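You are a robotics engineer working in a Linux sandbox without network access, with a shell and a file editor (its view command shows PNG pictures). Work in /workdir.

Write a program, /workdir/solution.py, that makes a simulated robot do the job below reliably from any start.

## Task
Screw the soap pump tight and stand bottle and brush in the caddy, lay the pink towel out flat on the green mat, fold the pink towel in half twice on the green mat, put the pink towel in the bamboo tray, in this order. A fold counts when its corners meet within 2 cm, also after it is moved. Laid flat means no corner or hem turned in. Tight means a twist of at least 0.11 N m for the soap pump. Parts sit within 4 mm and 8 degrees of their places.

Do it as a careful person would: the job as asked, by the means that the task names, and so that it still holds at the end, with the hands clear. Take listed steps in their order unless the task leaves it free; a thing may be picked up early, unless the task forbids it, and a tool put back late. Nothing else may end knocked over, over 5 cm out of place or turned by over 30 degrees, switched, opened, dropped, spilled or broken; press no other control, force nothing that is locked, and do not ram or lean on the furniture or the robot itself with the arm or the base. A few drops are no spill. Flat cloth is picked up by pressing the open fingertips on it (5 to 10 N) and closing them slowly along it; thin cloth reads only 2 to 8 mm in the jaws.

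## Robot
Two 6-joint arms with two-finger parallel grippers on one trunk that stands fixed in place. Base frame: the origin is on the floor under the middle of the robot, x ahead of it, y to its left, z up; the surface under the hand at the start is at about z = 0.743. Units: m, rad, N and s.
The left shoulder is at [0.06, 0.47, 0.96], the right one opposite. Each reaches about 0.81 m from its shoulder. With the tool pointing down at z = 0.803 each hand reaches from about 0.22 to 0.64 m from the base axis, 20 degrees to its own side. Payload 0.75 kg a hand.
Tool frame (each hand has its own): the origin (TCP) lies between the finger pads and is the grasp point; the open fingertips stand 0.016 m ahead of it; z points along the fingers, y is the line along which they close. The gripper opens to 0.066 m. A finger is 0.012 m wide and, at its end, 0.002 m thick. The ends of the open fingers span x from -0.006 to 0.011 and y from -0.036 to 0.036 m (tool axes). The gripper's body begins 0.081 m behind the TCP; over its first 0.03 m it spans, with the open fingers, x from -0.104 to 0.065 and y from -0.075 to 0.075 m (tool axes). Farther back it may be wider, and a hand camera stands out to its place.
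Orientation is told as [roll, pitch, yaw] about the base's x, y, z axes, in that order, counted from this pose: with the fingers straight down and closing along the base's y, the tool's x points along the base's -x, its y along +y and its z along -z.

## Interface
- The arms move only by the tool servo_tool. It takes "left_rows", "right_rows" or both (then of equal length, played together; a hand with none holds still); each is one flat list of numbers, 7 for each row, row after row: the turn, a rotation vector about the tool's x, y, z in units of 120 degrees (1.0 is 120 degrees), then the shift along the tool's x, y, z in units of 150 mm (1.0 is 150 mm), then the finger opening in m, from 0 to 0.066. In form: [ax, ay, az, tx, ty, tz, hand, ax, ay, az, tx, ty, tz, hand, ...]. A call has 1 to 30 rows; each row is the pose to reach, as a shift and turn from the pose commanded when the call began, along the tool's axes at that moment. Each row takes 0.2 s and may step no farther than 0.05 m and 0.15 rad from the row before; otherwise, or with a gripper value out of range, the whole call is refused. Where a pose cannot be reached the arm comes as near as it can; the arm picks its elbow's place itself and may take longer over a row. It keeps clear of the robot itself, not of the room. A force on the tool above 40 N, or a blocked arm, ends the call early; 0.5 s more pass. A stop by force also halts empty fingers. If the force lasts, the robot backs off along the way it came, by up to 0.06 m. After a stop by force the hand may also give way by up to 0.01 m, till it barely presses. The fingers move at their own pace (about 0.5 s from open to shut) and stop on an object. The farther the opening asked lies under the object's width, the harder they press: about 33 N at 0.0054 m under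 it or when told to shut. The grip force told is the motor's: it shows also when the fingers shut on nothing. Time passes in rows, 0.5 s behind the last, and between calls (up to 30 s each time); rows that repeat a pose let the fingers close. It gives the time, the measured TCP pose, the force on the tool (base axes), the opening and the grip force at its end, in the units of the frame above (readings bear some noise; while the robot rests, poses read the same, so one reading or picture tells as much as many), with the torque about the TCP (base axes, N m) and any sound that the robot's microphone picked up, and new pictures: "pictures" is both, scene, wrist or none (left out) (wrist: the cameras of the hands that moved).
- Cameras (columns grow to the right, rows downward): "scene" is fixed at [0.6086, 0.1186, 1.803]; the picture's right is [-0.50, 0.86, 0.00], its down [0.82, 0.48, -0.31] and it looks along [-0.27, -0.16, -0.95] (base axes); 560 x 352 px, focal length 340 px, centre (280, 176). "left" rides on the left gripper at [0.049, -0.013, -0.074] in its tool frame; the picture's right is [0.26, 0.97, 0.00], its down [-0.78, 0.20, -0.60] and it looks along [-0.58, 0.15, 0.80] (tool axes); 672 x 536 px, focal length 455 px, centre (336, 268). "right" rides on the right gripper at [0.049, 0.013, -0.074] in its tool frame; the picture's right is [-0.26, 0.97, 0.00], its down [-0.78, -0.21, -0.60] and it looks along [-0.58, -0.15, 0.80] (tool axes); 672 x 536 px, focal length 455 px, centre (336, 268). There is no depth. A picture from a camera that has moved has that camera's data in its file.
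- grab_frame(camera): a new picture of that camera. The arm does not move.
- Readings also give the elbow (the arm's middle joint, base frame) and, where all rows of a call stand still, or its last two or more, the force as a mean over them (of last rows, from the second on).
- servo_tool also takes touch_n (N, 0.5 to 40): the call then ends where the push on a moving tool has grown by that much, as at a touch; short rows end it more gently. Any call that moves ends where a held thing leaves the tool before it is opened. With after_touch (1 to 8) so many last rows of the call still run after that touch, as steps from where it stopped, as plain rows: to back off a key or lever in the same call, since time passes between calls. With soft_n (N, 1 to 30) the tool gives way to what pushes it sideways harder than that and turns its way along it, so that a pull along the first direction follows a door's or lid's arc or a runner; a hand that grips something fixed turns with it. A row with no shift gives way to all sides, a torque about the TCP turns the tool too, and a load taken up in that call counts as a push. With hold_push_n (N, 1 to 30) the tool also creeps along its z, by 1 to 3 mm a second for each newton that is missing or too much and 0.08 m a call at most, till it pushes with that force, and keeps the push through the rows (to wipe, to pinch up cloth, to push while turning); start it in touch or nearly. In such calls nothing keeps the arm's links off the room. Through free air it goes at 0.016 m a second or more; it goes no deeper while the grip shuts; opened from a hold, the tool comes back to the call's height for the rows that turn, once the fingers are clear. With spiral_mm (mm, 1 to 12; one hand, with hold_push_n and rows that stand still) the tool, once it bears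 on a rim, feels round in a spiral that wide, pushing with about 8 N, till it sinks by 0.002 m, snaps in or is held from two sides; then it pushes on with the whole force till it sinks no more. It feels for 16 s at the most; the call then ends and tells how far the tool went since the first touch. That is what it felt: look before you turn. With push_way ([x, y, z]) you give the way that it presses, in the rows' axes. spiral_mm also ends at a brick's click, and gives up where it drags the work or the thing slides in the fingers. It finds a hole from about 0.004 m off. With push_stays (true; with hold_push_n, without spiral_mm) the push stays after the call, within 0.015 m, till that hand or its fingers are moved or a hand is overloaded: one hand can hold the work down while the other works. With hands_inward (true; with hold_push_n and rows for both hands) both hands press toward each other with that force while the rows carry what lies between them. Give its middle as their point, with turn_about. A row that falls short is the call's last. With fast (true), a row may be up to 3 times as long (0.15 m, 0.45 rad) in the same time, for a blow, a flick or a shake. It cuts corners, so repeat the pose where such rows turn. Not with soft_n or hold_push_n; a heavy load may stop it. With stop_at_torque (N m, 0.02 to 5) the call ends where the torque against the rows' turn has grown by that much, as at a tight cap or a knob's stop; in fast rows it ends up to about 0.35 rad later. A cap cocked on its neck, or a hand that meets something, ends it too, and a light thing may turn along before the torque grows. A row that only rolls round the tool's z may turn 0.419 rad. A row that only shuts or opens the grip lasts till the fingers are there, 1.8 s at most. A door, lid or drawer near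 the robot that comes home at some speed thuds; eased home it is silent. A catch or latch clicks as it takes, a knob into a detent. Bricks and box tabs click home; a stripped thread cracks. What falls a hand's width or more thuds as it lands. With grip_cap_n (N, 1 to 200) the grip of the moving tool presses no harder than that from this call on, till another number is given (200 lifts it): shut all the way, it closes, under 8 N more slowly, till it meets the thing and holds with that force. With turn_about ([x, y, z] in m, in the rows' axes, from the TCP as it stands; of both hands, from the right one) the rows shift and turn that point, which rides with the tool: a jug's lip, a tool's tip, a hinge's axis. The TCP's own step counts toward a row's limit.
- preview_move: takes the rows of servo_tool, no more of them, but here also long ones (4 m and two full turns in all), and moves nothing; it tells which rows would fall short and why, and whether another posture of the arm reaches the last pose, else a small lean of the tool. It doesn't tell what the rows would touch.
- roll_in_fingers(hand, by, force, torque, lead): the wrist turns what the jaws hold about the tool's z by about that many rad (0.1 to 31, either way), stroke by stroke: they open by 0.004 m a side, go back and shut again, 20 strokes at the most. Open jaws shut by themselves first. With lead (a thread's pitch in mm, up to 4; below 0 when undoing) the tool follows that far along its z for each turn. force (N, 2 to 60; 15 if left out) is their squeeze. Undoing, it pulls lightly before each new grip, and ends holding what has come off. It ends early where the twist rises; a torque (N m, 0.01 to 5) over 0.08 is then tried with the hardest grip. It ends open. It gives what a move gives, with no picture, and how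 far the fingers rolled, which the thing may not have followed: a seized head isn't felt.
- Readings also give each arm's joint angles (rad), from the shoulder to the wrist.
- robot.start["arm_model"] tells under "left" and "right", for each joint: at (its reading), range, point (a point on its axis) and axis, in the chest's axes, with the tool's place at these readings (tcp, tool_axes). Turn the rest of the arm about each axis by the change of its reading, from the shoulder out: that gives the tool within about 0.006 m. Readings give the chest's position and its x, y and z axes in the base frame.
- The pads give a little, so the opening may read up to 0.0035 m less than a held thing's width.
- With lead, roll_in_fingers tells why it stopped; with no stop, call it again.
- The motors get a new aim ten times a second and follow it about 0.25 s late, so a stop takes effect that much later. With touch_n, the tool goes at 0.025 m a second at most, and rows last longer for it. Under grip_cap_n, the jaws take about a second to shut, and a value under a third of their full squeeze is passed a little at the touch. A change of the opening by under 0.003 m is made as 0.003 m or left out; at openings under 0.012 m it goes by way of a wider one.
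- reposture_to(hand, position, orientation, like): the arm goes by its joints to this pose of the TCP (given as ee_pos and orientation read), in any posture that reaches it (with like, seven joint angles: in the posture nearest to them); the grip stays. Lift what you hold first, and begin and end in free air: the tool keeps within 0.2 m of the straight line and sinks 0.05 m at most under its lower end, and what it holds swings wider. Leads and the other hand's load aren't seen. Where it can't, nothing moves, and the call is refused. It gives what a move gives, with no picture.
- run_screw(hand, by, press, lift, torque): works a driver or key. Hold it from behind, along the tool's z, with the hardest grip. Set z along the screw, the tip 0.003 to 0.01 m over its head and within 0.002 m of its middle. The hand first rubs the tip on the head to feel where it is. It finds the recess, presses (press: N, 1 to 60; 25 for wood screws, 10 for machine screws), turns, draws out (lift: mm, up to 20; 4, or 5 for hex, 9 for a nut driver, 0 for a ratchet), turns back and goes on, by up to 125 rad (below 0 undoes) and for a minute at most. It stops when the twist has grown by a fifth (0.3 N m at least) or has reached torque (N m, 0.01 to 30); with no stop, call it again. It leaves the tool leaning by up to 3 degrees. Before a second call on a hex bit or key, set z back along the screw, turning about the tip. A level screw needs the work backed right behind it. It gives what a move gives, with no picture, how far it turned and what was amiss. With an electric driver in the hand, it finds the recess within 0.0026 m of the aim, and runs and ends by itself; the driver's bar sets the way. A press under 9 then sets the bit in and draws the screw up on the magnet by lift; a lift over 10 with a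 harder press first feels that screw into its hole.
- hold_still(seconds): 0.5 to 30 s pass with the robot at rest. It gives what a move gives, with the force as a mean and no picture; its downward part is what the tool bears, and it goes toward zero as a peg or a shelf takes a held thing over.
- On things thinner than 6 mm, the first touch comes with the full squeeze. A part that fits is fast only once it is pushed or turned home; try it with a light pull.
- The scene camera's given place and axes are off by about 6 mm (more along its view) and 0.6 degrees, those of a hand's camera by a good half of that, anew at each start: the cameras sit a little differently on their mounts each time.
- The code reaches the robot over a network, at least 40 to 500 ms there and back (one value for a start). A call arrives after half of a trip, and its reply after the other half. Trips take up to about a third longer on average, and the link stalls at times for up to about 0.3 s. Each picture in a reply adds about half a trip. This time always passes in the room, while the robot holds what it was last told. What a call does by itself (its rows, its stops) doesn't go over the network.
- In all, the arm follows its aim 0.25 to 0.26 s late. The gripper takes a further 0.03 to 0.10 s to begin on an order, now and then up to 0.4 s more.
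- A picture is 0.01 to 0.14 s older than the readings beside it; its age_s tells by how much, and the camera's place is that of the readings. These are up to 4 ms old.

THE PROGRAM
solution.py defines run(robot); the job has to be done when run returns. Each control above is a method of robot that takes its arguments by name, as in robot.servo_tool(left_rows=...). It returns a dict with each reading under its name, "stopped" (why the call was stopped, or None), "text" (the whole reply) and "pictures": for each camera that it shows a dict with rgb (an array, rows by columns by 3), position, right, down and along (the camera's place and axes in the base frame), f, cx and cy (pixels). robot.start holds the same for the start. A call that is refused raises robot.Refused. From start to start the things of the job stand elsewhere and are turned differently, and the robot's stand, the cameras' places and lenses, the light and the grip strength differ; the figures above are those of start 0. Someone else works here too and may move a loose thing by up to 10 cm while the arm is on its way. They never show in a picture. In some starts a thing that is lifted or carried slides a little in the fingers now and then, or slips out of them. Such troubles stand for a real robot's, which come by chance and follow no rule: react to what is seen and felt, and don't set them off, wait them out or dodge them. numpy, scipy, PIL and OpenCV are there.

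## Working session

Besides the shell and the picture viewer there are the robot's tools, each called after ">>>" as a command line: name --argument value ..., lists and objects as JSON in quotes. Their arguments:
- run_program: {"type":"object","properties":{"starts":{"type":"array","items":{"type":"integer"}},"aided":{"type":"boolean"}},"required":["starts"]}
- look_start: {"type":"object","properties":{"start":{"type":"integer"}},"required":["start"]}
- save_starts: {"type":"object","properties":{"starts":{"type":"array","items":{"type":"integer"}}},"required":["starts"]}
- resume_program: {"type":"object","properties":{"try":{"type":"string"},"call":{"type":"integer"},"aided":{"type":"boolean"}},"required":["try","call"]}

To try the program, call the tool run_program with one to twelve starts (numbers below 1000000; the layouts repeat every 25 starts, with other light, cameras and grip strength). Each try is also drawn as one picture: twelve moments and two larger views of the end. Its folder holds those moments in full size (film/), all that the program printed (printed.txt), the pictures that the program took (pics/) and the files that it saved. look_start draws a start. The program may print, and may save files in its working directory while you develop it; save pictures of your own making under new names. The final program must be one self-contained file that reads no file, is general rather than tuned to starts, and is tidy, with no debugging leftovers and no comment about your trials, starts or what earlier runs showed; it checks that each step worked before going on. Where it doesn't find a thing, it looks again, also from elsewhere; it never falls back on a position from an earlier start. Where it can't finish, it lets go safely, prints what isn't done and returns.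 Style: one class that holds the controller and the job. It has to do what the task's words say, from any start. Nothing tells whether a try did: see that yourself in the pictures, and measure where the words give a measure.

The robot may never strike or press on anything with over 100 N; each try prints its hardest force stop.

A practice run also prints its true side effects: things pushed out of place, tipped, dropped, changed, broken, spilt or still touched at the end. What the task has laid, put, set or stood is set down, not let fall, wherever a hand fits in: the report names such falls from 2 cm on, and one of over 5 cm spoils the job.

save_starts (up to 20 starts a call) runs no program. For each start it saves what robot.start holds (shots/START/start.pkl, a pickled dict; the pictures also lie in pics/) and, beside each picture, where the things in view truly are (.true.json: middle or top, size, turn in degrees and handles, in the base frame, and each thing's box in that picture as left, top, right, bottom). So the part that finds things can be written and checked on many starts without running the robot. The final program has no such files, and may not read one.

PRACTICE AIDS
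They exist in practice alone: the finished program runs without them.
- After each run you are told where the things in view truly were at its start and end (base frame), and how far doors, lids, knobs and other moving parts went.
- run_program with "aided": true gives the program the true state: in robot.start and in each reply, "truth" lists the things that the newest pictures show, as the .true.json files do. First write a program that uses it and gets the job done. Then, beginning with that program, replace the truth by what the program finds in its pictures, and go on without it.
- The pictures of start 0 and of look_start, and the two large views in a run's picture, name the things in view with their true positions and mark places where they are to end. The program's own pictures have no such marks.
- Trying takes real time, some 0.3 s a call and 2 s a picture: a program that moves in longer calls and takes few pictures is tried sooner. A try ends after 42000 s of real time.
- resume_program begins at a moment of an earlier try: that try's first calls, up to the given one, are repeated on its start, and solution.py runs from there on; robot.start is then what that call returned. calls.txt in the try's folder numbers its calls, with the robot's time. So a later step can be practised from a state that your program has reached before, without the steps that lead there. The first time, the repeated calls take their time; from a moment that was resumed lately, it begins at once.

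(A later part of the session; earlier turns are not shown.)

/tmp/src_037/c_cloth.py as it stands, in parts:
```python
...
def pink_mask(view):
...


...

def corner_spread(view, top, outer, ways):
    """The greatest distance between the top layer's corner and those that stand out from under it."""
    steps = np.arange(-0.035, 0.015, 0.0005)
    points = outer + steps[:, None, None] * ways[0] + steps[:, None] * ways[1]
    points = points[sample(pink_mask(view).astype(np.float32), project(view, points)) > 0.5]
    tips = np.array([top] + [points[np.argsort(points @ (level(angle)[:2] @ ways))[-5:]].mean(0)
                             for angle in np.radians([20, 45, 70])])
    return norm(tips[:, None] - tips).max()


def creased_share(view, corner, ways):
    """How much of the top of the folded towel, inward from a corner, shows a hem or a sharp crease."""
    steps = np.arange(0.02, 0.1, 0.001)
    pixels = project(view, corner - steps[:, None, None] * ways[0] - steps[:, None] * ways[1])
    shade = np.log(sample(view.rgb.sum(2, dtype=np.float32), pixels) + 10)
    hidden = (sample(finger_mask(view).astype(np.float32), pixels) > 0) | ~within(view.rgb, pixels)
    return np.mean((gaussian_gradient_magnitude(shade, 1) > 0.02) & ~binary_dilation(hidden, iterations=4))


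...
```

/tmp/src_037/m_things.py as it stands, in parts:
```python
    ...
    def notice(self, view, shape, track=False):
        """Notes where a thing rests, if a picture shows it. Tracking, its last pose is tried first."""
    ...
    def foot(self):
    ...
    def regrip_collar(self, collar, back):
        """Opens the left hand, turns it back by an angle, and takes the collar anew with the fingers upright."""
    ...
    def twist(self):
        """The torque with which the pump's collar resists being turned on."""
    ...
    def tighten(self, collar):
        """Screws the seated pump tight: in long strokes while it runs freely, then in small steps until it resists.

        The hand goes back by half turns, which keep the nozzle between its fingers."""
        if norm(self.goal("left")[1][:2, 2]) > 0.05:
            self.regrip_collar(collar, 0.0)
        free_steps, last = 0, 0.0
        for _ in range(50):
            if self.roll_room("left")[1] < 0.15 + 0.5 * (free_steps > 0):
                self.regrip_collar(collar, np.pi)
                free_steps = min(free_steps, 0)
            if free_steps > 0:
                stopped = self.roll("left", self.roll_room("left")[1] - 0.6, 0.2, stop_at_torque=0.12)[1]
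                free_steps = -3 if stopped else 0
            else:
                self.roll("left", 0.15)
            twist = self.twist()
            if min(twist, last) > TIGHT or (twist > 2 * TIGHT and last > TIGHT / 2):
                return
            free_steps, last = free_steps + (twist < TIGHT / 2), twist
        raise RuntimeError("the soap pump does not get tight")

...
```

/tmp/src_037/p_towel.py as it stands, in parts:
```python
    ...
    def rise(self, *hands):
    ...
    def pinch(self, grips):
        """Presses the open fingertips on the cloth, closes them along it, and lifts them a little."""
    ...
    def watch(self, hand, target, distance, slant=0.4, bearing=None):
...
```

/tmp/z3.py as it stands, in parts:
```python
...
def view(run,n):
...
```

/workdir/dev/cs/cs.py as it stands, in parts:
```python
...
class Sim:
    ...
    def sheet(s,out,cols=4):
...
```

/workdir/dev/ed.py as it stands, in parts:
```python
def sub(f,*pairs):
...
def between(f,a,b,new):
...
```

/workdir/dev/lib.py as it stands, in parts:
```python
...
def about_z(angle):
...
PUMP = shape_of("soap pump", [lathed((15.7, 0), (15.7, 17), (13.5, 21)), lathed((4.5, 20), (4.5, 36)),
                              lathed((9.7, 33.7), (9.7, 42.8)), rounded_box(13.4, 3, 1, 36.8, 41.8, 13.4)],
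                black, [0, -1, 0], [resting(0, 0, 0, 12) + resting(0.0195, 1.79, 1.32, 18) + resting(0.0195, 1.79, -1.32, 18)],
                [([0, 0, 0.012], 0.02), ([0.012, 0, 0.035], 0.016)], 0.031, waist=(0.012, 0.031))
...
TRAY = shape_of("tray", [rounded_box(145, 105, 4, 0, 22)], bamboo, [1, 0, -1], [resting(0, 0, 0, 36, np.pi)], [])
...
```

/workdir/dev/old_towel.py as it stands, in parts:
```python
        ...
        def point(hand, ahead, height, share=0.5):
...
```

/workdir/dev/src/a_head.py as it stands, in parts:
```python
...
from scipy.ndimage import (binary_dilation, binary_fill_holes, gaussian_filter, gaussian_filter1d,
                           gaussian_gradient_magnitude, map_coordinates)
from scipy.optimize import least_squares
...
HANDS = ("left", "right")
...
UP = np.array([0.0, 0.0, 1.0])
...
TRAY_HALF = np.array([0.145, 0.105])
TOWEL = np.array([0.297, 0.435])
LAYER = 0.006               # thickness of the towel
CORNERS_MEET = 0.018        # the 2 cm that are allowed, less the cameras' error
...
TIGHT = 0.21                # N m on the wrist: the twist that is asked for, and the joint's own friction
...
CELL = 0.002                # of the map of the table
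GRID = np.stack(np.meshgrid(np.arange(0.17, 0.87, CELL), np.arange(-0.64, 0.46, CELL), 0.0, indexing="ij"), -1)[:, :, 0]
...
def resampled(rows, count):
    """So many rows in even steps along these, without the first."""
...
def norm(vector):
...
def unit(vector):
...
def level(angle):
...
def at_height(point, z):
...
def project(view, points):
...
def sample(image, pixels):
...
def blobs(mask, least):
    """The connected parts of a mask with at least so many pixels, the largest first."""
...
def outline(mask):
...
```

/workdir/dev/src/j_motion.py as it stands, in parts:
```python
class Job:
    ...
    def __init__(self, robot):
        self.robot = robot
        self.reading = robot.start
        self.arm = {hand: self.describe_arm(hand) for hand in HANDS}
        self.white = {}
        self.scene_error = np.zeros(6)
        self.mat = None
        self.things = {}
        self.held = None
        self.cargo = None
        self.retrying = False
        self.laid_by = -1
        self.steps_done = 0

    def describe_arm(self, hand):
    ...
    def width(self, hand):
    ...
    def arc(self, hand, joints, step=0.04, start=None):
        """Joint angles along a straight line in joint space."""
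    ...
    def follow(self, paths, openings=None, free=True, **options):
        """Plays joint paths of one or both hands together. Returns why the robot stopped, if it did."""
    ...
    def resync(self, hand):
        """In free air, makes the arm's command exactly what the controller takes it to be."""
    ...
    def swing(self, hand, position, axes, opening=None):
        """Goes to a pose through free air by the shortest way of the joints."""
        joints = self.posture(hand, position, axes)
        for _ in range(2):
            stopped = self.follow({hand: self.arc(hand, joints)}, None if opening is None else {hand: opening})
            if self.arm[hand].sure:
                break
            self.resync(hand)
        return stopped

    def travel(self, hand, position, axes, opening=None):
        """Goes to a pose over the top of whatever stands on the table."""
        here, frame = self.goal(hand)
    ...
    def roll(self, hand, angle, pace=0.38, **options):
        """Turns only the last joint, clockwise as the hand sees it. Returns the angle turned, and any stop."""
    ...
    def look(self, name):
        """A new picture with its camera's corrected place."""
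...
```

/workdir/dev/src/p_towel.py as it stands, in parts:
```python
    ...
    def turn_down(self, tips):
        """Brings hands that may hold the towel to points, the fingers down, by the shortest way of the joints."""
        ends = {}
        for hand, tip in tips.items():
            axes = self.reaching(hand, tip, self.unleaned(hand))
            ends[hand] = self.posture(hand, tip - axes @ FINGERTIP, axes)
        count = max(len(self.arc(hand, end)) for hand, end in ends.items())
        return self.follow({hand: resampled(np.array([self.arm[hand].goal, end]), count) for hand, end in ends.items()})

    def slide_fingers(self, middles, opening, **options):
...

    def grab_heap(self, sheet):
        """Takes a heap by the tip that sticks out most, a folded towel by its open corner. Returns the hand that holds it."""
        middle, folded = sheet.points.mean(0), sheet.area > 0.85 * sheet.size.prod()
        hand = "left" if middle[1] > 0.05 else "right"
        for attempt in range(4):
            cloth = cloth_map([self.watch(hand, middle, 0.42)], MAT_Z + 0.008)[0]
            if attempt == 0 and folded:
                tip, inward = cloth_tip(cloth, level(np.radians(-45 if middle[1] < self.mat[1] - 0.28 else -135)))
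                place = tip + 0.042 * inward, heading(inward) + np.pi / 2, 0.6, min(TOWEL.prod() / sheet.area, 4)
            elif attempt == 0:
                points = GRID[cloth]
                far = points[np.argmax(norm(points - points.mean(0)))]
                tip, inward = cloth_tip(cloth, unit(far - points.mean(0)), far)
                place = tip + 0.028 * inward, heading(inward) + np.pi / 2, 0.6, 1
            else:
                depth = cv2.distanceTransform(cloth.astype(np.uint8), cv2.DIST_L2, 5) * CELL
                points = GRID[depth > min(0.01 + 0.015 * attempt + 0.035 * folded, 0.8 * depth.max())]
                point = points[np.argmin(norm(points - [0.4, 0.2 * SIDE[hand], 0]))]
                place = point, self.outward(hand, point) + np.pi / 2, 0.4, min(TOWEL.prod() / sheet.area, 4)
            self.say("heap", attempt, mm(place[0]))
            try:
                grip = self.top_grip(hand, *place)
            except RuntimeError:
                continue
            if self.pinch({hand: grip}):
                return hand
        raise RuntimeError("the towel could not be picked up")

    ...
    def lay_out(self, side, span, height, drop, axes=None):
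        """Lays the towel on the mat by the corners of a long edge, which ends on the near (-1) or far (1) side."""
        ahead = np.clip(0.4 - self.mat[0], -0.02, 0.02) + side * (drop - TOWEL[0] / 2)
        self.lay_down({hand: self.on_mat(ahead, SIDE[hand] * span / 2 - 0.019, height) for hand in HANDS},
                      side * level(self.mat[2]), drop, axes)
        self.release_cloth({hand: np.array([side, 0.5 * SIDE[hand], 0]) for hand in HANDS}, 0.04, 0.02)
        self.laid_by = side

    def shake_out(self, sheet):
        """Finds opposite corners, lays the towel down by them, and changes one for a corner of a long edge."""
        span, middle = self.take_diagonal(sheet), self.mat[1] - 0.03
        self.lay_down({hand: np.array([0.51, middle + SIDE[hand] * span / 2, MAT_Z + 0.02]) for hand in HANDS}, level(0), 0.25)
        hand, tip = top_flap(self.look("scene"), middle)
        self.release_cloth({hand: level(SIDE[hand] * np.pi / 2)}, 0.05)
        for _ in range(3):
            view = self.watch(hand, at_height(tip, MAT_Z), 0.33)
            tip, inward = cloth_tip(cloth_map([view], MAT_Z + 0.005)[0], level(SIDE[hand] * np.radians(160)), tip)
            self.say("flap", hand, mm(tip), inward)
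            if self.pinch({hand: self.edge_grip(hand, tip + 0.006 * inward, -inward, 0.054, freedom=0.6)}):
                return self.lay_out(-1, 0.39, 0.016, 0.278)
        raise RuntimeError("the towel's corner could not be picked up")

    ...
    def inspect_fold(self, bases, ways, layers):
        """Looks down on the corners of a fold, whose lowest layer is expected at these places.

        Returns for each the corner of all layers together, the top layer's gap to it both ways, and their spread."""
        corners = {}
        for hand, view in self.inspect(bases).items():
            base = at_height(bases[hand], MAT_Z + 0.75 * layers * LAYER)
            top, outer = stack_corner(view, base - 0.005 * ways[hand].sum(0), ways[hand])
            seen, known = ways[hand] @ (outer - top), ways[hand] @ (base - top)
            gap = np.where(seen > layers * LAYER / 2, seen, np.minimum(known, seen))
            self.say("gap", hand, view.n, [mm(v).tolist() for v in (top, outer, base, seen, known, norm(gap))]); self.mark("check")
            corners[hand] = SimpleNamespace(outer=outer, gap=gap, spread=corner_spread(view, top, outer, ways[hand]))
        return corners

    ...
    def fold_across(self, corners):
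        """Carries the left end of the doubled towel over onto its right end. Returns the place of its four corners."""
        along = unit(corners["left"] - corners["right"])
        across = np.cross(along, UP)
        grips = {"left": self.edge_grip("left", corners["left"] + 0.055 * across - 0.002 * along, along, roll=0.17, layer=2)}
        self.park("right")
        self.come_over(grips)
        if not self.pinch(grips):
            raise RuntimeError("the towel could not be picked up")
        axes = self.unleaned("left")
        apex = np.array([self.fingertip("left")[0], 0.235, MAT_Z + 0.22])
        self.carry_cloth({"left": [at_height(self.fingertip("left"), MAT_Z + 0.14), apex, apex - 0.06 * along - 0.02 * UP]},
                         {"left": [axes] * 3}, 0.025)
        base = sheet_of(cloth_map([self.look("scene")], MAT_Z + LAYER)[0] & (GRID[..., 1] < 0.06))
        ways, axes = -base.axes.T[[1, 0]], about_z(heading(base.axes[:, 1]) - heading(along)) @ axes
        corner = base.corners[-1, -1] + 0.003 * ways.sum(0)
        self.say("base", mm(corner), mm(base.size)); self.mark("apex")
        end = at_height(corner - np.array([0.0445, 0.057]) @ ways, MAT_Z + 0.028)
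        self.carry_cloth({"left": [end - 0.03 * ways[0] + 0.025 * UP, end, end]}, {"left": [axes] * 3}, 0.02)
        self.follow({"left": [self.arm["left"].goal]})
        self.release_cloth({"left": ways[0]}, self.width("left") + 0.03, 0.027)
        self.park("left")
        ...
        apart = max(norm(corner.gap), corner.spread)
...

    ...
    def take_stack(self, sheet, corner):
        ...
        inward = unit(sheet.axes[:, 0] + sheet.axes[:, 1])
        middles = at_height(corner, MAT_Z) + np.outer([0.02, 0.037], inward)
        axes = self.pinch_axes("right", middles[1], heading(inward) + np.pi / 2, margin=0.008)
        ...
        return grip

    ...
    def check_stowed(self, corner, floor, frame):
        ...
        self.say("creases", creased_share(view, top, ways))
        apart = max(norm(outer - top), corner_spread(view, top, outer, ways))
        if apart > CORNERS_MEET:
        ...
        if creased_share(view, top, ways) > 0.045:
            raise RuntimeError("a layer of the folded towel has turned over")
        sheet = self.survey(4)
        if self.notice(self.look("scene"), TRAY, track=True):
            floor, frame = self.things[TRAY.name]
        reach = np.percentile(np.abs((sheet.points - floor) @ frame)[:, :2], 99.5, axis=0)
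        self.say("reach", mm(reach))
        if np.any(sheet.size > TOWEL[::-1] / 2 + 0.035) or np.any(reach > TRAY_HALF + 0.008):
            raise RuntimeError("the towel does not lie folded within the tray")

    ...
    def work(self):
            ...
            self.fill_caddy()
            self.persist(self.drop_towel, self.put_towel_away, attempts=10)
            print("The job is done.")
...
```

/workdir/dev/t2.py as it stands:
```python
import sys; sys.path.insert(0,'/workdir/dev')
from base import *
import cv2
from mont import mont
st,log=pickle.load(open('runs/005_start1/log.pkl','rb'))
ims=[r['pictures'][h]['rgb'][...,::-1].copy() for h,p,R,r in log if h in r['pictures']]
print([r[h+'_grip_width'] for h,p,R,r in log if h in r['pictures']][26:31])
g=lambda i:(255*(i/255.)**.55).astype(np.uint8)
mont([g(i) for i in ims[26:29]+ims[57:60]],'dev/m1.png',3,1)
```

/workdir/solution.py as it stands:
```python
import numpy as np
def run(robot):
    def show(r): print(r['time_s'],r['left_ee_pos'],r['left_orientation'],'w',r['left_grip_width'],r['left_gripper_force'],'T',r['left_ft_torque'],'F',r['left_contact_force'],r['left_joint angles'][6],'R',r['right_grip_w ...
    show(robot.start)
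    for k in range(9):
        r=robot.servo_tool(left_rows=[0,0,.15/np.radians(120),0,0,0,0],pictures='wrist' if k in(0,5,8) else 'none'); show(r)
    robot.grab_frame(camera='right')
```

```bash
cd /workdir/dev && cp -r src /tmp/src_038 && cat > /tmp/e40.py <<'EOF'
import sys; sys.path.insert(0,'/workdir/dev')
from ed import *
A,C,M,P='src/a_head.py','src/c_cloth.py','src/m_things.py','src/p_towel.py'
sub(A,("gaussian_gradient_magnitude, map_coordinates)","gaussian_gradient_magnitude, map_coordinates, maximum_filter1d)"))
between(C,"def corner_spread(","def creased_share(",'''def layer_corners(view, centre, ways, facing):
    """The sharp corners in the cloth's outline that face about one way, as places along two ways from a point."""
    steps = np.arange(-0.06, 0.06, 0.0005)
    pixels = project(view, centre + steps[:, None, None] * ways[1] + steps[:, None] * ways[0])
    parts = blobs(cv2.GaussianBlur(sample(pink_mask(view).astype(np.float32), pixels), (0, 0), 1) > 0.5, 500)
    if not parts:
        raise RuntimeError("the towel's corner is not where it should be")
    rim = steps[0] + 0.0005 * outline(parts[0])
    before, after = unit(rim - np.roll(rim, 6, 0)), unit(np.roll(rim, -6, 0) - rim)
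    bend = np.arctan2(before[:, 1] * after[:, 0] - before[:, 0] * after[:, 1], np.sum(before * after, 1))
    sharp = (bend > 0.8) & (bend == maximum_filter1d(bend, 9, mode="wrap"))
    return rim[sharp & (np.abs(rim).max(1) < 0.045) & (unit(before - after) @ facing > 0.5)]


def corner_spread(view, outer, ways, *known):
    """Seen from above: the greatest distance among the corners that show in the outline and others that are known."""
    corners = np.vstack([layer_corners(view, outer, ways, [0.7, 0.7]), (np.array(known) - outer) @ ways.T])
    return norm(corners[:, None] - corners).max()


def shows_all_layers(view, middle):
    """Seen from the side: whether corners stand out over one another, from the top of the stack down to its foot."""
    ways = np.array([np.cross(unit(at_height(middle - view.position, 0)), UP), -UP])
    corners = layer_corners(view, middle, ways, [0.95, 0.3])
    return (len(corners) > 1 and np.ptp(corners[:, 0]) < CORNERS_MEET and np.ptp(corners[:, 1]) > 2 * LAYER
            and corners[:, 1].max() > -1.4 * LAYER)


''')
sub(M,('''        free_steps, last = 0, 0.0
''','''        free_steps, twists = 0, [0.0, 0.0]
'''),('''                free_steps = min(free_steps, 0)
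''','''                free_steps = min(free_steps, 0)
            elif self.width("left") < PUMP.width - 0.0015:
                self.regrip_collar(collar, 0.0)
'''),('''            twist = self.twist()
            if min(twist, last) > TIGHT or (twist > 2 * TIGHT and last > TIGHT / 2):
                return
            free_steps, last = free_steps + (twist < TIGHT / 2), twist
''','''            twists.append(min(self.twist(), 2 * TIGHT))
            if np.mean(twists[-3:]) > TIGHT:
                return
            free_steps += twists[-1] < TIGHT / 2
'''))
sub(P,('''        count = max(len(self.arc(hand, end)) for hand, end in ends.items())
        return self.follow({hand: resampled(np.array([self.arm[hand].goal, end]), count) for hand, end in ends.items()})
''','''        for _ in range(2):
            count = max(len(self.arc(hand, end)) for hand, end in ends.items())
            stopped = self.follow({hand: resampled(np.array([self.arm[hand].goal, end]), count) for hand, end in ends.items()})
            if stopped != "out of reach":
                break
            for hand in ends:
                self.resync(hand)
        return stopped
'''),
('''    def grab_heap(self, sheet):
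''','''    def off_the_rim(self, points):
        """Whether fingers that gather the cloth at these points stay clear of the tray's rim."""
        if TRAY.name not in self.things:
            return True
        origin, frame = self.things[TRAY.name]
        return np.abs((np.abs((points - origin) @ frame)[..., :2] - TRAY_HALF).max(-1) + 0.004) > 0.04

    def grab_heap(self, sheet):
'''),
('''        hand = "left" if middle[1] > 0.05 else "right"
''','''        hand = "left" if middle[1] > 0.05 else "right"
        self.notice(self.look("scene"), TRAY, TRAY.name in self.things)
'''),
('''cv2.DIST_L2, 5) * CELL
''','''cv2.DIST_L2, 5) * CELL * self.off_the_rim(GRID)
'''),
('''            if self.pinch({hand: grip}):
                return hand
''','''            if self.off_the_rim(place[0]) and self.pinch({hand: grip}):
                return hand
'''),
("np.clip(0.4 - self.mat[0], -0.02, 0.02)","np.clip(0.41 - self.mat[0], -0.02, 0.028)"),
("MAT_Z + 0.02]) for hand in HANDS}, level(0), 0.25)","MAT_Z + 0.027]) for hand in HANDS}, level(0), 0.25)"),
("spread=corner_spread(view, top, outer, ways[hand]))","spread=corner_spread(view, outer, ways[hand], top, base))"),
("[0.0445, 0.057]","[0.0465, 0.055]"),
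("np.outer([0.02, 0.037], inward)","np.outer([0.02, 0.032], inward)"),
("corner_spread(view, top, outer, ways))","corner_spread(view, outer, ways, top))"),
('''            raise RuntimeError("a layer of the folded towel has turned over")
''','''            raise RuntimeError("a layer of the folded towel has turned over")
        middle = at_height(outer, floor[2] + 0.008)
        if self.doubts < 4 and not shows_all_layers(self.watch("right", middle, 0.22, 1.0, 1.0), middle):
            self.doubts += 1
            raise RuntimeError("the lowest corner of the towel in the tray does not show")
'''),
("np.any(sheet.size > TOWEL[::-1] / 2 + 0.035)","np.any(sheet.size > TOWEL[::-1] / 2 + [0.018, 0.035])"),
("self.put_towel_away, attempts=10)","self.put_towel_away, attempts=16)"))
sub('src/j_motion.py',("        self.laid_by = -1\n","        self.laid_by = -1\n        self.doubts = 0\n"))
EOF
python3 /tmp/e40.py && ./build.sh && python3 /tmp/lint.py; cat /tmp/t2.py | head -50
```

```text
built Fri Jan 1 22:14:12 UTC 2027
unused local times resampled
unused local yaw leanings
unused local out leanings
unused local links steps_between
unused local least blobs
unused local labels blobs
unused local middle lathed
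unused local around lathed
unused local half_x rounded_box
unused local half_y rounded_box
unused local radius rounded_box
unused local bottom rounded_box
unused local top rounded_box
unused local x rounded_box
unused local bright black
unused local neutral black
unused local bright slate
unused local neutral slate
unused local bright amber
unused local red amber
unused local blue amber
unused local bright bamboo
unused local red bamboo
unused local blue bamboo
unused local height resting
unused local tilt resting
unused local roll resting
unused local period resting
unused local opening gripper_points
unused local likeness facing_nozzle
unused local middle top_flap
unused local turn_limit play
unused local first play
unused local posture calibrate
unused local but columns
unused local first put_down
unused local swing put_down
unused local counts trace
unused local count turn_down
unused local axes slide_fingers
unused local firm press
unused local rise press
unused local rows shut
unused local rise pinch
unused local height edge_grip
unused local inner edge_grip
unused local way lay_down
unused local drop lay_down
unused local across release_cloth
unused local shifts release_cloth
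unused local span lay_out
unused local height lay_out
unused local ahead lay_out
unused local span shake_out
unused local swing lay_again
unused local start fold_long
unused local end fold_long
unused local swing fold_long
unused globals {'run'}
missing set() unused {'__init__', 'work'}
import sys,json,glob,time,traceback; sys.path.insert(0,'/workdir/dev')
from mock import *
lib.fit_outline=lambda v,s,p,*a,**k:(p,1)
class M2(Mock):
    def notice(s,v,sh,track=0):
        if sh is PUMP and s.things[PUMP.name][1][2,2]>.9: s.things[PUMP.name]=(at_height(s.things[PUMP.name][0],MAT_Z),about_z(heading(s.things[PUMP.name][1][:,0])))
        return True
    def seen(s,*a): pass
    def truth_line(s,*a): pass
    def pose(s,h): return s.goal(h)
    def width(s,h): return (.049 if h=='right' else s.w) if s.arm[h].opening==0 else s.arm[h].opening
    def close_on(s,sh,*a): s.w=sh.width; s.o.append('%s %d/%d'%(sh.name[-4:],np.degrees(np.arccos(-a[1][2,2])),np.degrees(s.spin('left')))); return super().close_on(sh,*a)
    def drawn(s,*a): return False
    def resync(s,h): pass
    def recover(s): pass
    def trouble(s,e): raise e
    def roll(s,h,a,*p,**o):
        s.arm[h].command=s.arm[h].goal.copy(); s.n+=1
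        if s.n>3: return .1,'tight'
        s.arm[h].goal=s.arm[h].goal+np.r_[np.zeros(5),a*s.arm[h].links.sense[5]]; return a,None
    def twist(s): return .3*(s.n>3)
    def roll_room(s,h): s.arm[h].command=s.arm[h].goal.copy(); return super().roll_room(h)
for st in range(25):
    T={t['name']:t for t in json.load(open(glob.glob(f'/workdir/shots/{st}/pics/*scene*.true.json')[0]))['things']}
    if any(n not in T for n in('soap pump','soap bottle','nail brush','stone caddy')): continue
    j=M2((*T['green mat']['top'][:2],0)); j.loud=st==int(sys.argv[1]); t0=time.time(); j.reading={'right_contact_force':0}; j.o=[]; j.n=0
    P=lambda n:at_height(T[n]['centre'],.74)
    R=about_z(np.radians(T['soap pump']['yaw']-49))@about_y(1.79)@about_z(1.32)
    j.things={'caddy':(P('stone caddy'),about_z(np.radians(T['stone caddy']['yaw']+90))),'soap bottle':(P('soap bottle'),np.eye(3)),'brush':(P('nail brush'),np.eye(3)),'soap pump':(at_height(np.array(T['soap pump']['centre'])-R@[.0055,0,.0215],.7595),R)}
    try:
        j.fill_caddy()
        print(st,'ok t=%.0f cpu %.1f'%(j.t,time.time()-t0),j.o,'maxstep %.2f'%np.abs(np.diff(j.trail['left'],axis=0)).max())
    except Failure as e:
        print(st,'FAIL',e,[f.name for f in traceback.extract_tb(e.__traceback__)],j.o)
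```

```bash
cd /workdir/dev && cat > /tmp/e41.py <<'EOF'
import sys; sys.path.insert(0,'/workdir/dev')
from ed import *
sub('src/p_towel.py',('''            raise RuntimeError("the lowest corner of the towel in the tray does not show")
''','''            raise RuntimeError("the lowest corner of the towel in the tray does not show")
        self.rise("right")
'''))
EOF
python3 /tmp/e41.py && ./build.sh && cat > /tmp/z14.py <<'EOF'
import sys; sys.path.insert(0,'/tmp')
from z3 import *
n=0
for k,d in sorted(enumerate(rows),key=lambda x:x[1]['E']):
    outer=np.array(d['V'][4])/1000; top=np.array(d['V'][3])/1000; F=about_z(d['V'][2]); ways=np.array([F[:,0],-F[:,1]])
    v=view(d['run'],d['V'][0][0]); t=max(norm(outer-top),corner_spread(v,outer,ways,top)); c=creased_share(v,top,ways)
    s=shows_all_layers(view(d['run'],d['V'][0][1]),at_height(outer,.754))
    ok=t<.018 and c<.045 and s
    print('%2d E %3.0f top %4.1f crease %.3f side %d'%(k,d['E'],t*1000,c,s),'PASS' if ok else '')
EOF
python3 /tmp/z14.py; python3 /tmp/t3.py 99 | tail -8
```

```text
built Fri Jan 1 22:14:28 UTC 2027
47 E   6 top  2.0 crease 0.010 side 1 PASS
32 E   7 top 10.4 crease 0.008 side 0 
19 E   8 top  6.0 crease 0.041 side 1 PASS
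21 E   8 top  2.6 crease 0.077 side 1 
13 E   9 top  7.5 crease 0.019 side 1 PASS
40 E   9 top 12.4 crease 0.035 side 1 PASS
20 E   9 top  4.2 crease 0.128 side 1 
 9 E  10 top 13.5 crease 0.004 side 1 PASS
43 E  10 top 15.9 crease 0.015 side 1 PASS
27 E  10 top 12.4 crease 0.018 side 1 PASS
49 E  10 top  8.9 crease 0.030 side 1 PASS
18 E  10 top  3.6 crease 0.007 side 1 PASS
24 E  10 top  4.4 crease 0.059 side 0 
41 E  10 top 10.9 crease 0.010 side 1 PASS
25 E  11 top 12.8 crease 0.012 side 1 PASS
 5 E  12 top  7.9 crease 0.022 side 1 PASS
39 E  12 top 16.5 crease 0.026 side 0 
34 E  13 top  6.1 crease 0.060 side 0 
22 E  13 top 10.9 crease 0.012 side 1 PASS
16 E  14 top  7.0 crease 0.010 side 1 PASS
50 E  14 top 16.1 crease 0.032 side 1 PASS
12 E  14 top 15.8 crease 0.004 side 0 
48 E  14 top 22.8 crease 0.013 side 1 
36 E  15 top 21.9 crease 0.011 side 0 
28 E  15 top 11.9 crease 0.042 side 1 PASS
14 E  15 top 17.6 crease 0.028 side 1 PASS
44 E  16 top 19.8 crease 0.012 side 1 
 1 E  16 top 17.2 crease 0.009 side 1 PASS
 2 E  17 top 14.3 crease 0.003 side 1 PASS
 0 E  17 top 19.5 crease 0.006 side 1 
17 E  17 top 14.5 crease 0.007 side 0 
 4 E  18 top 20.5 crease 0.015 side 1 
35 E  19 top  5.0 crease 0.061 side 0 
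38 E  19 top 26.8 crease 0.033 side 1 
42 E  19 top 20.0 crease 0.049 side 1 
29 E  19 top 21.4 crease 0.002 side 1 
 8 E  19 top 21.6 crease 0.007 side 1 
51 E  19 top 21.7 crease 0.011 side 1 
46 E  19 top 14.1 crease 0.035 side 1 PASS
15 E  20 top 13.9 crease 0.025 side 0 
52 E  21 top 25.1 crease 0.015 side 0 
37 E  22 top  8.7 crease 0.032 side 0 
30 E  22 top 23.7 crease 0.012 side 1 
45 E  23 top 28.0 crease 0.033 side 0 
33 E  24 top 19.6 crease 0.003 side 0 
23 E  28 top 28.6 crease 0.096 side 1 
 7 E  28 top 30.2 crease 0.008 side 1 
26 E  30 top 31.2 crease 0.010 side 0 
 6 E  33 top 34.3 crease 0.044 side 1 
 3 E 137 top 22.0 crease 0.008 side 0 
10 E 151 top 14.4 crease 0.034 side 0 
11 E 198 top  3.6 crease 0.008 side 0 
31 E 348 top  5.9 crease 0.183 side 1 
4 the towel's corner is not where it should be ['<module>', 'stow', 'check', 'check_stowed', 'shows_all_layers', 'layer_corners']
5 the towel's corner is not where it should be ['<module>', 'stow', 'check', 'check_stowed', 'shows_all_layers', 'layer_corners']
6 the towel's corner is not where it should be ['<module>', 'stow', 'check', 'check_stowed', 'shows_all_layers', 'layer_corners']
7 the towel's corner is not where it should be ['<module>', 'stow', 'check', 'check_stowed', 'shows_all_layers', 'layer_corners']
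8 the towel's corner is not where it should be ['<module>', 'stow', 'check', 'check_stowed', 'shows_all_layers', 'layer_corners']
9 the towel's corner is not where it should be ['<module>', 'stow', 'check', 'check_stowed', 'shows_all_layers', 'layer_corners']
10 the towel's corner is not where it should be ['<module>', 'stow', 'check', 'check_stowed', 'shows_all_layers', 'layer_corners']
11 the towel's corner is not where it should be ['<module>', 'stow', 'check', 'check_stowed', 'shows_all_layers', 'layer_corners']/workdir/dev/mock.py:27: RuntimeWarning: invalid value encountered in arccos
  P,R=s.goal(h); s.say(h,len(p)-1,'tip',mm(P+R@FINGERTIP),'lean %.0f'%np.degrees(np.arccos(-R[2,2])),'q',p[-1],'maxstep %.2f'%np.abs(np.diff(p,axis=0)).max())
```

```bash
cd /workdir/dev && cat /tmp/t3.py; cat mock.py | head -40
```

```text
import sys; sys.path.insert(0,'/workdir/dev')
from mock import *
Mock.resync=lambda s,h:None
lib.pink_mask=lambda v:np.zeros((536,672),bool); lib.creased_share=lib.corner_spread=lambda *a:0
def mask(x,y,sx,sy,yaw=0):
    L=(GRID-[x,y,0])@about_z(yaw); return (abs(L[...,0])<sx/2)&(abs(L[...,1])<sy/2)
for k,mat in enumerate([(.38,-.005,0),(.43,.045,0),(.43,-.005,0),(.38,.045,0)]*3):
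    j=Mock(mat); j.loud=k==int(sys.argv[1]); j.scene=None
    j.things={FILLED.name:(j.on_mat(-.08,.315,0.0),about_z(k))}
    j.notice=lambda *a,**k:True; j.things['tray']=(j.on_mat(-.01,-.39,-.003),np.eye(3))
    xc=mat[0]+np.clip(.4-mat[0],-.022,.022); yc=mat[1]-.01; yaw=[0,.1,-.1][k//4]
    lib.stack_corner=lambda v,g,w:(g-.004*w[0]-.002*w[1],g+.005*w[0])
    try:
        sh=sheet_of(mask(xc,yc,.297,.435,yaw)); j.lay_again(sh,-1); j.lay_again(sh,1); corners=j.fold_long(sh); j.say('--- fold2')
        heap=mask(xc-.08,.045,.155,.22,yaw); base=mask(xc-.08,.045,.155,.22,yaw); lib.cloth_map=lambda v,z:(heap,~heap)
        c=j.fold_across(corners); j.say('--- stow')
        chk=j.check_stowed
        def check(c,fl,fr):
            heap[:]=mask(*fl[:2],.22,.16); chk(c,fl,fr)
        j.check_stowed=check; j.stow(c)
        print(k,round(j.t),'maxstep',[round(np.abs(np.diff(j.trail[h],axis=0)).max(),2) for h in HANDS])
    except RuntimeError as e:
        import traceback; print(k,e,[f.name for f in traceback.extract_tb(e.__traceback__)])
"""kinematic dry run: perfect arms, no pictures"""
import sys,pickle; sys.path.insert(0,'/workdir/dev')
import lib; from lib import *
np.set_printoptions(precision=3,suppress=True,linewidth=170)
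lib.mm=mm=lambda v: np.round(np.asarray(v)*1000,1)
class Mock(Job):
    depth=.036
    def __init__(s,mat=(.38,-.005,0)):
        super().__init__(SimpleNamespace(start=pickle.load(open('/workdir/shots/0/start.pkl','rb')))); s.mat=np.array(mat); s.t=0; s.variant=0; s.loud=True
        for h in HANDS: s.arm[h].goal=PARK_POSTURE.copy(); s.arm[h].sure=True
        s.trail={h:[] for h in HANDS}
    def say(s,*a):
        if s.loud: print('[%.1f]'%s.t,*a)
    def tw(s): return {'own_corners':[s.on_mat(x,y-.02) for x in(-.14,.14) for y in (-.215,.215)]}
    def state(s,n): pass
    def mark(s,n): pass
    def joints(s,h): return s.arm[h].goal
    def pose(s,h): p,R=s.goal(h); return p+.005*UP,R
    def read_joints(s,h): return s.arm[h].goal
    def width(s,h): return max(s.arm[h].opening,.003)
    def play(s,tracks,**o): s.t+=.2*len(next(iter(tracks.values())))+.7
    def follow(s,paths,openings=None,free=True,**o):
        n=max(map(len,paths.values())); s.t+=.2*n+.7
        for h,p in paths.items():
            p=np.array([s.arm[h].goal]+list(p)); s.trail[h]+=list(p); s.arm[h].goal=p[-1]
            if openings and h in openings: s.arm[h].opening=float(np.ravel(openings[h])[-1])
            P,R=s.goal(h); s.say(h,len(p)-1,'tip',mm(P+R@FINGERTIP),'lean %.0f'%np.degrees(np.arccos(-R[2,2])),'q',p[-1],'maxstep %.2f'%np.abs(np.diff(p,axis=0)).max())
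    def look(s,name):
        s.t+=.4
        v=s.hand_view(name,s.joints(name)) if name!='scene' else SimpleNamespace(name=name)
        v.n=0; return v
```

```bash
cd /workdir/dev && sed -i 's/lib.creased_share=lib.corner_spread=lambda \*a:0/lib.creased_share=lib.corner_spread=lambda *a:0; lib.shows_all_layers=lambda *a:True/; s/np.clip(.4-mat\[0\],-.022,.022)/np.clip(.41-mat[0],-.02,.028)/' /tmp/t3.py && python3 /tmp/t3.py 99 2>&1 | tail -14; python3 /tmp/t2.py 99 2>&1 | cut -c1-150 | tail -26
```

```text
/workdir/dev/mock.py:27: RuntimeWarning: invalid value encountered in arccos
  P,R=s.goal(h); s.say(h,len(p)-1,'tip',mm(P+R@FINGERTIP),'lean %.0f'%np.degrees(np.arccos(-R[2,2])),'q',p[-1],'maxstep %.2f'%np.abs(np.diff(p,axis=0)).max())
0 149 maxstep [np.float64(0.29), np.float64(0.25)]
1 146 maxstep [np.float64(0.24), np.float64(0.24)]
2 146 maxstep [np.float64(0.25), np.float64(0.26)]
3 147 maxstep [np.float64(0.23), np.float64(0.23)]
4 147 maxstep [np.float64(0.22), np.float64(0.26)]
5 147 maxstep [np.float64(0.24), np.float64(0.25)]
6 147 maxstep [np.float64(0.19), np.float64(0.25)]
7 148 maxstep [np.float64(0.23), np.float64(0.24)]
8 148 maxstep [np.float64(0.25), np.float64(0.24)]
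9 148 maxstep [np.float64(0.25), np.float64(0.22)]
10 148 maxstep [np.float64(0.23), np.float64(0.22)]
11 148 maxstep [np.float64(0.24), np.float64(0.22)]
  P,R=s.goal(h); s.say(h,len(p)-1,'tip',mm(P+R@FINGERTIP),'lean %.0f'%np.degrees(np.arccos(-R[2,2])),'q',p[-1],'maxstep %.2f'%np.abs(np.diff(p,axis=0)
0 ok t=214 cpu 0.7 ['ttle 0/0', 'pump 0/18', 'pump 38/0', 'pump 0/76', 'pump 0/10', 'rush 19/-131'] maxstep 3.14
1 ok t=241 cpu 0.5 ['ttle 7/0', 'pump 0/-14', 'pump 0/36', 'pump 38/0', 'pump 0/76', 'pump 0/15', 'rush 7/-16'] maxstep 3.14
2 ok t=212 cpu 0.5 ['ttle 0/0', 'pump 0/-71', 'pump 38/0', 'pump 0/76', 'pump 0/21', 'rush 11/-84'] maxstep 3.14
3 ok t=222 cpu 0.6 ['ttle 4/0', 'pump 0/-126', 'pump 38/0', 'pump 0/76', 'pump 0/13', 'rush 15/-141'] maxstep 3.14
4 ok t=213 cpu 0.5 ['ttle 0/0', 'pump 0/-76', 'pump 38/0', 'pump 0/76', 'pump 0/26', 'rush 11/0'] maxstep 3.14
5 ok t=210 cpu 0.4 ['ttle 0/0', 'pump 0/37', 'pump 38/0', 'pump 0/76', 'pump 0/14', 'rush 7/0'] maxstep 3.14
6 ok t=244 cpu 0.6 ['ttle 0/0', 'pump 0/2', 'pump 0/36', 'pump 38/0', 'pump 0/76', 'pump 0/16', 'rush 7/0'] maxstep 3.14
7 ok t=216 cpu 0.4 ['ttle 0/0', 'pump 7/-117', 'pump 38/0', 'pump 0/76', 'pump 0/12', 'rush 7/0'] maxstep 3.14
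8 ok t=209 cpu 1.6 ['ttle 0/0', 'pump 11/49', 'pump 38/0', 'pump 0/76', 'pump 0/15', 'rush 4/0'] maxstep 3.14
9 ok t=215 cpu 0.5 ['ttle 0/0', 'pump 0/93', 'pump 38/0', 'pump 0/76', 'pump 0/15', 'rush 7/0'] maxstep 3.14
10 ok t=214 cpu 1.1 ['ttle 7/0', 'pump 0/-49', 'pump 38/0', 'pump 0/76', 'pump 0/18', 'rush 11/-89'] maxstep 3.14
11 ok t=213 cpu 0.4 ['ttle 0/0', 'pump 0/-105', 'pump 38/0', 'pump 0/76', 'pump 0/22', 'rush 7/0'] maxstep 3.14
12 ok t=215 cpu 0.4 ['ttle 7/0', 'pump 7/40', 'pump 38/0', 'pump 0/76', 'pump 0/16', 'rush 7/0'] maxstep 3.14
13 ok t=217 cpu 0.4 ['ttle 0/0', 'pump 0/-152', 'pump 38/0', 'pump 0/76', 'pump 0/17', 'rush 7/0'] maxstep 3.14
14 ok t=214 cpu 0.4 ['ttle 27/0', 'pump 0/-93', 'pump 38/0', 'pump 0/76', 'pump 0/14', 'rush 7/-17'] maxstep 3.14
15 ok t=213 cpu 0.4 ['ttle 0/0', 'pump 0/28', 'pump 38/0', 'pump 0/76', 'pump 0/16', 'rush 7/-124'] maxstep 3.14
16 ok t=217 cpu 0.5 ['ttle 0/0', 'pump 0/-64', 'pump 38/0', 'pump 0/76', 'pump 0/21', 'rush 15/0'] maxstep 3.14
17 ok t=208 cpu 0.4 ['ttle 0/0', 'pump 0/7', 'pump 38/0', 'pump 0/76', 'pump 0/9', 'rush 7/17'] maxstep 3.14
18 ok t=213 cpu 0.5 ['ttle 24/0', 'pump 0/-91', 'pump 38/0', 'pump 0/76', 'pump 0/19', 'rush 11/-35'] maxstep 3.14
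19 ok t=220 cpu 0.5 ['ttle 0/0', 'pump 11/53', 'pump 38/0', 'pump 0/76', 'pump 0/12', 'rush 11/-126'] maxstep 3.14
20 ok t=211 cpu 0.4 ['ttle 0/0', 'pump 0/-48', 'pump 38/0', 'pump 0/76', 'pump 0/13', 'rush 7/0'] maxstep 3.14
21 ok t=209 cpu 0.9 ['ttle 0/0', 'pump 0/-59', 'pump 38/0', 'pump 0/76', 'pump 0/11', 'rush 7/-50'] maxstep 3.14
22 ok t=212 cpu 0.4 ['ttle 0/0', 'pump 0/9', 'pump 38/0', 'pump 0/76', 'pump 0/15', 'rush 7/0'] maxstep 3.14
23 ok t=225 cpu 1.1 ['ttle 0/0', 'pump 0/127', 'pump 38/0', 'pump 0/76', 'pump 0/16', 'rush 11/-126'] maxstep 3.14
24 ok t=242 cpu 0.5 ['ttle 0/0', 'pump 0/9', 'pump 0/36', 'pump 38/0', 'pump 0/76', 'pump 0/20', 'rush 7/0'] maxstep 3.14
```

```bash
cd /workdir/dev && cp final.py final_040.py && cmp final.py ../solution.py && grep -n "self.say\|self.tw\|self.mark\|self.seen\|truth\|open(" ../solution.py
```

```text
1551:            twists.append(min(self.twist(), 2 * TIGHT))
```

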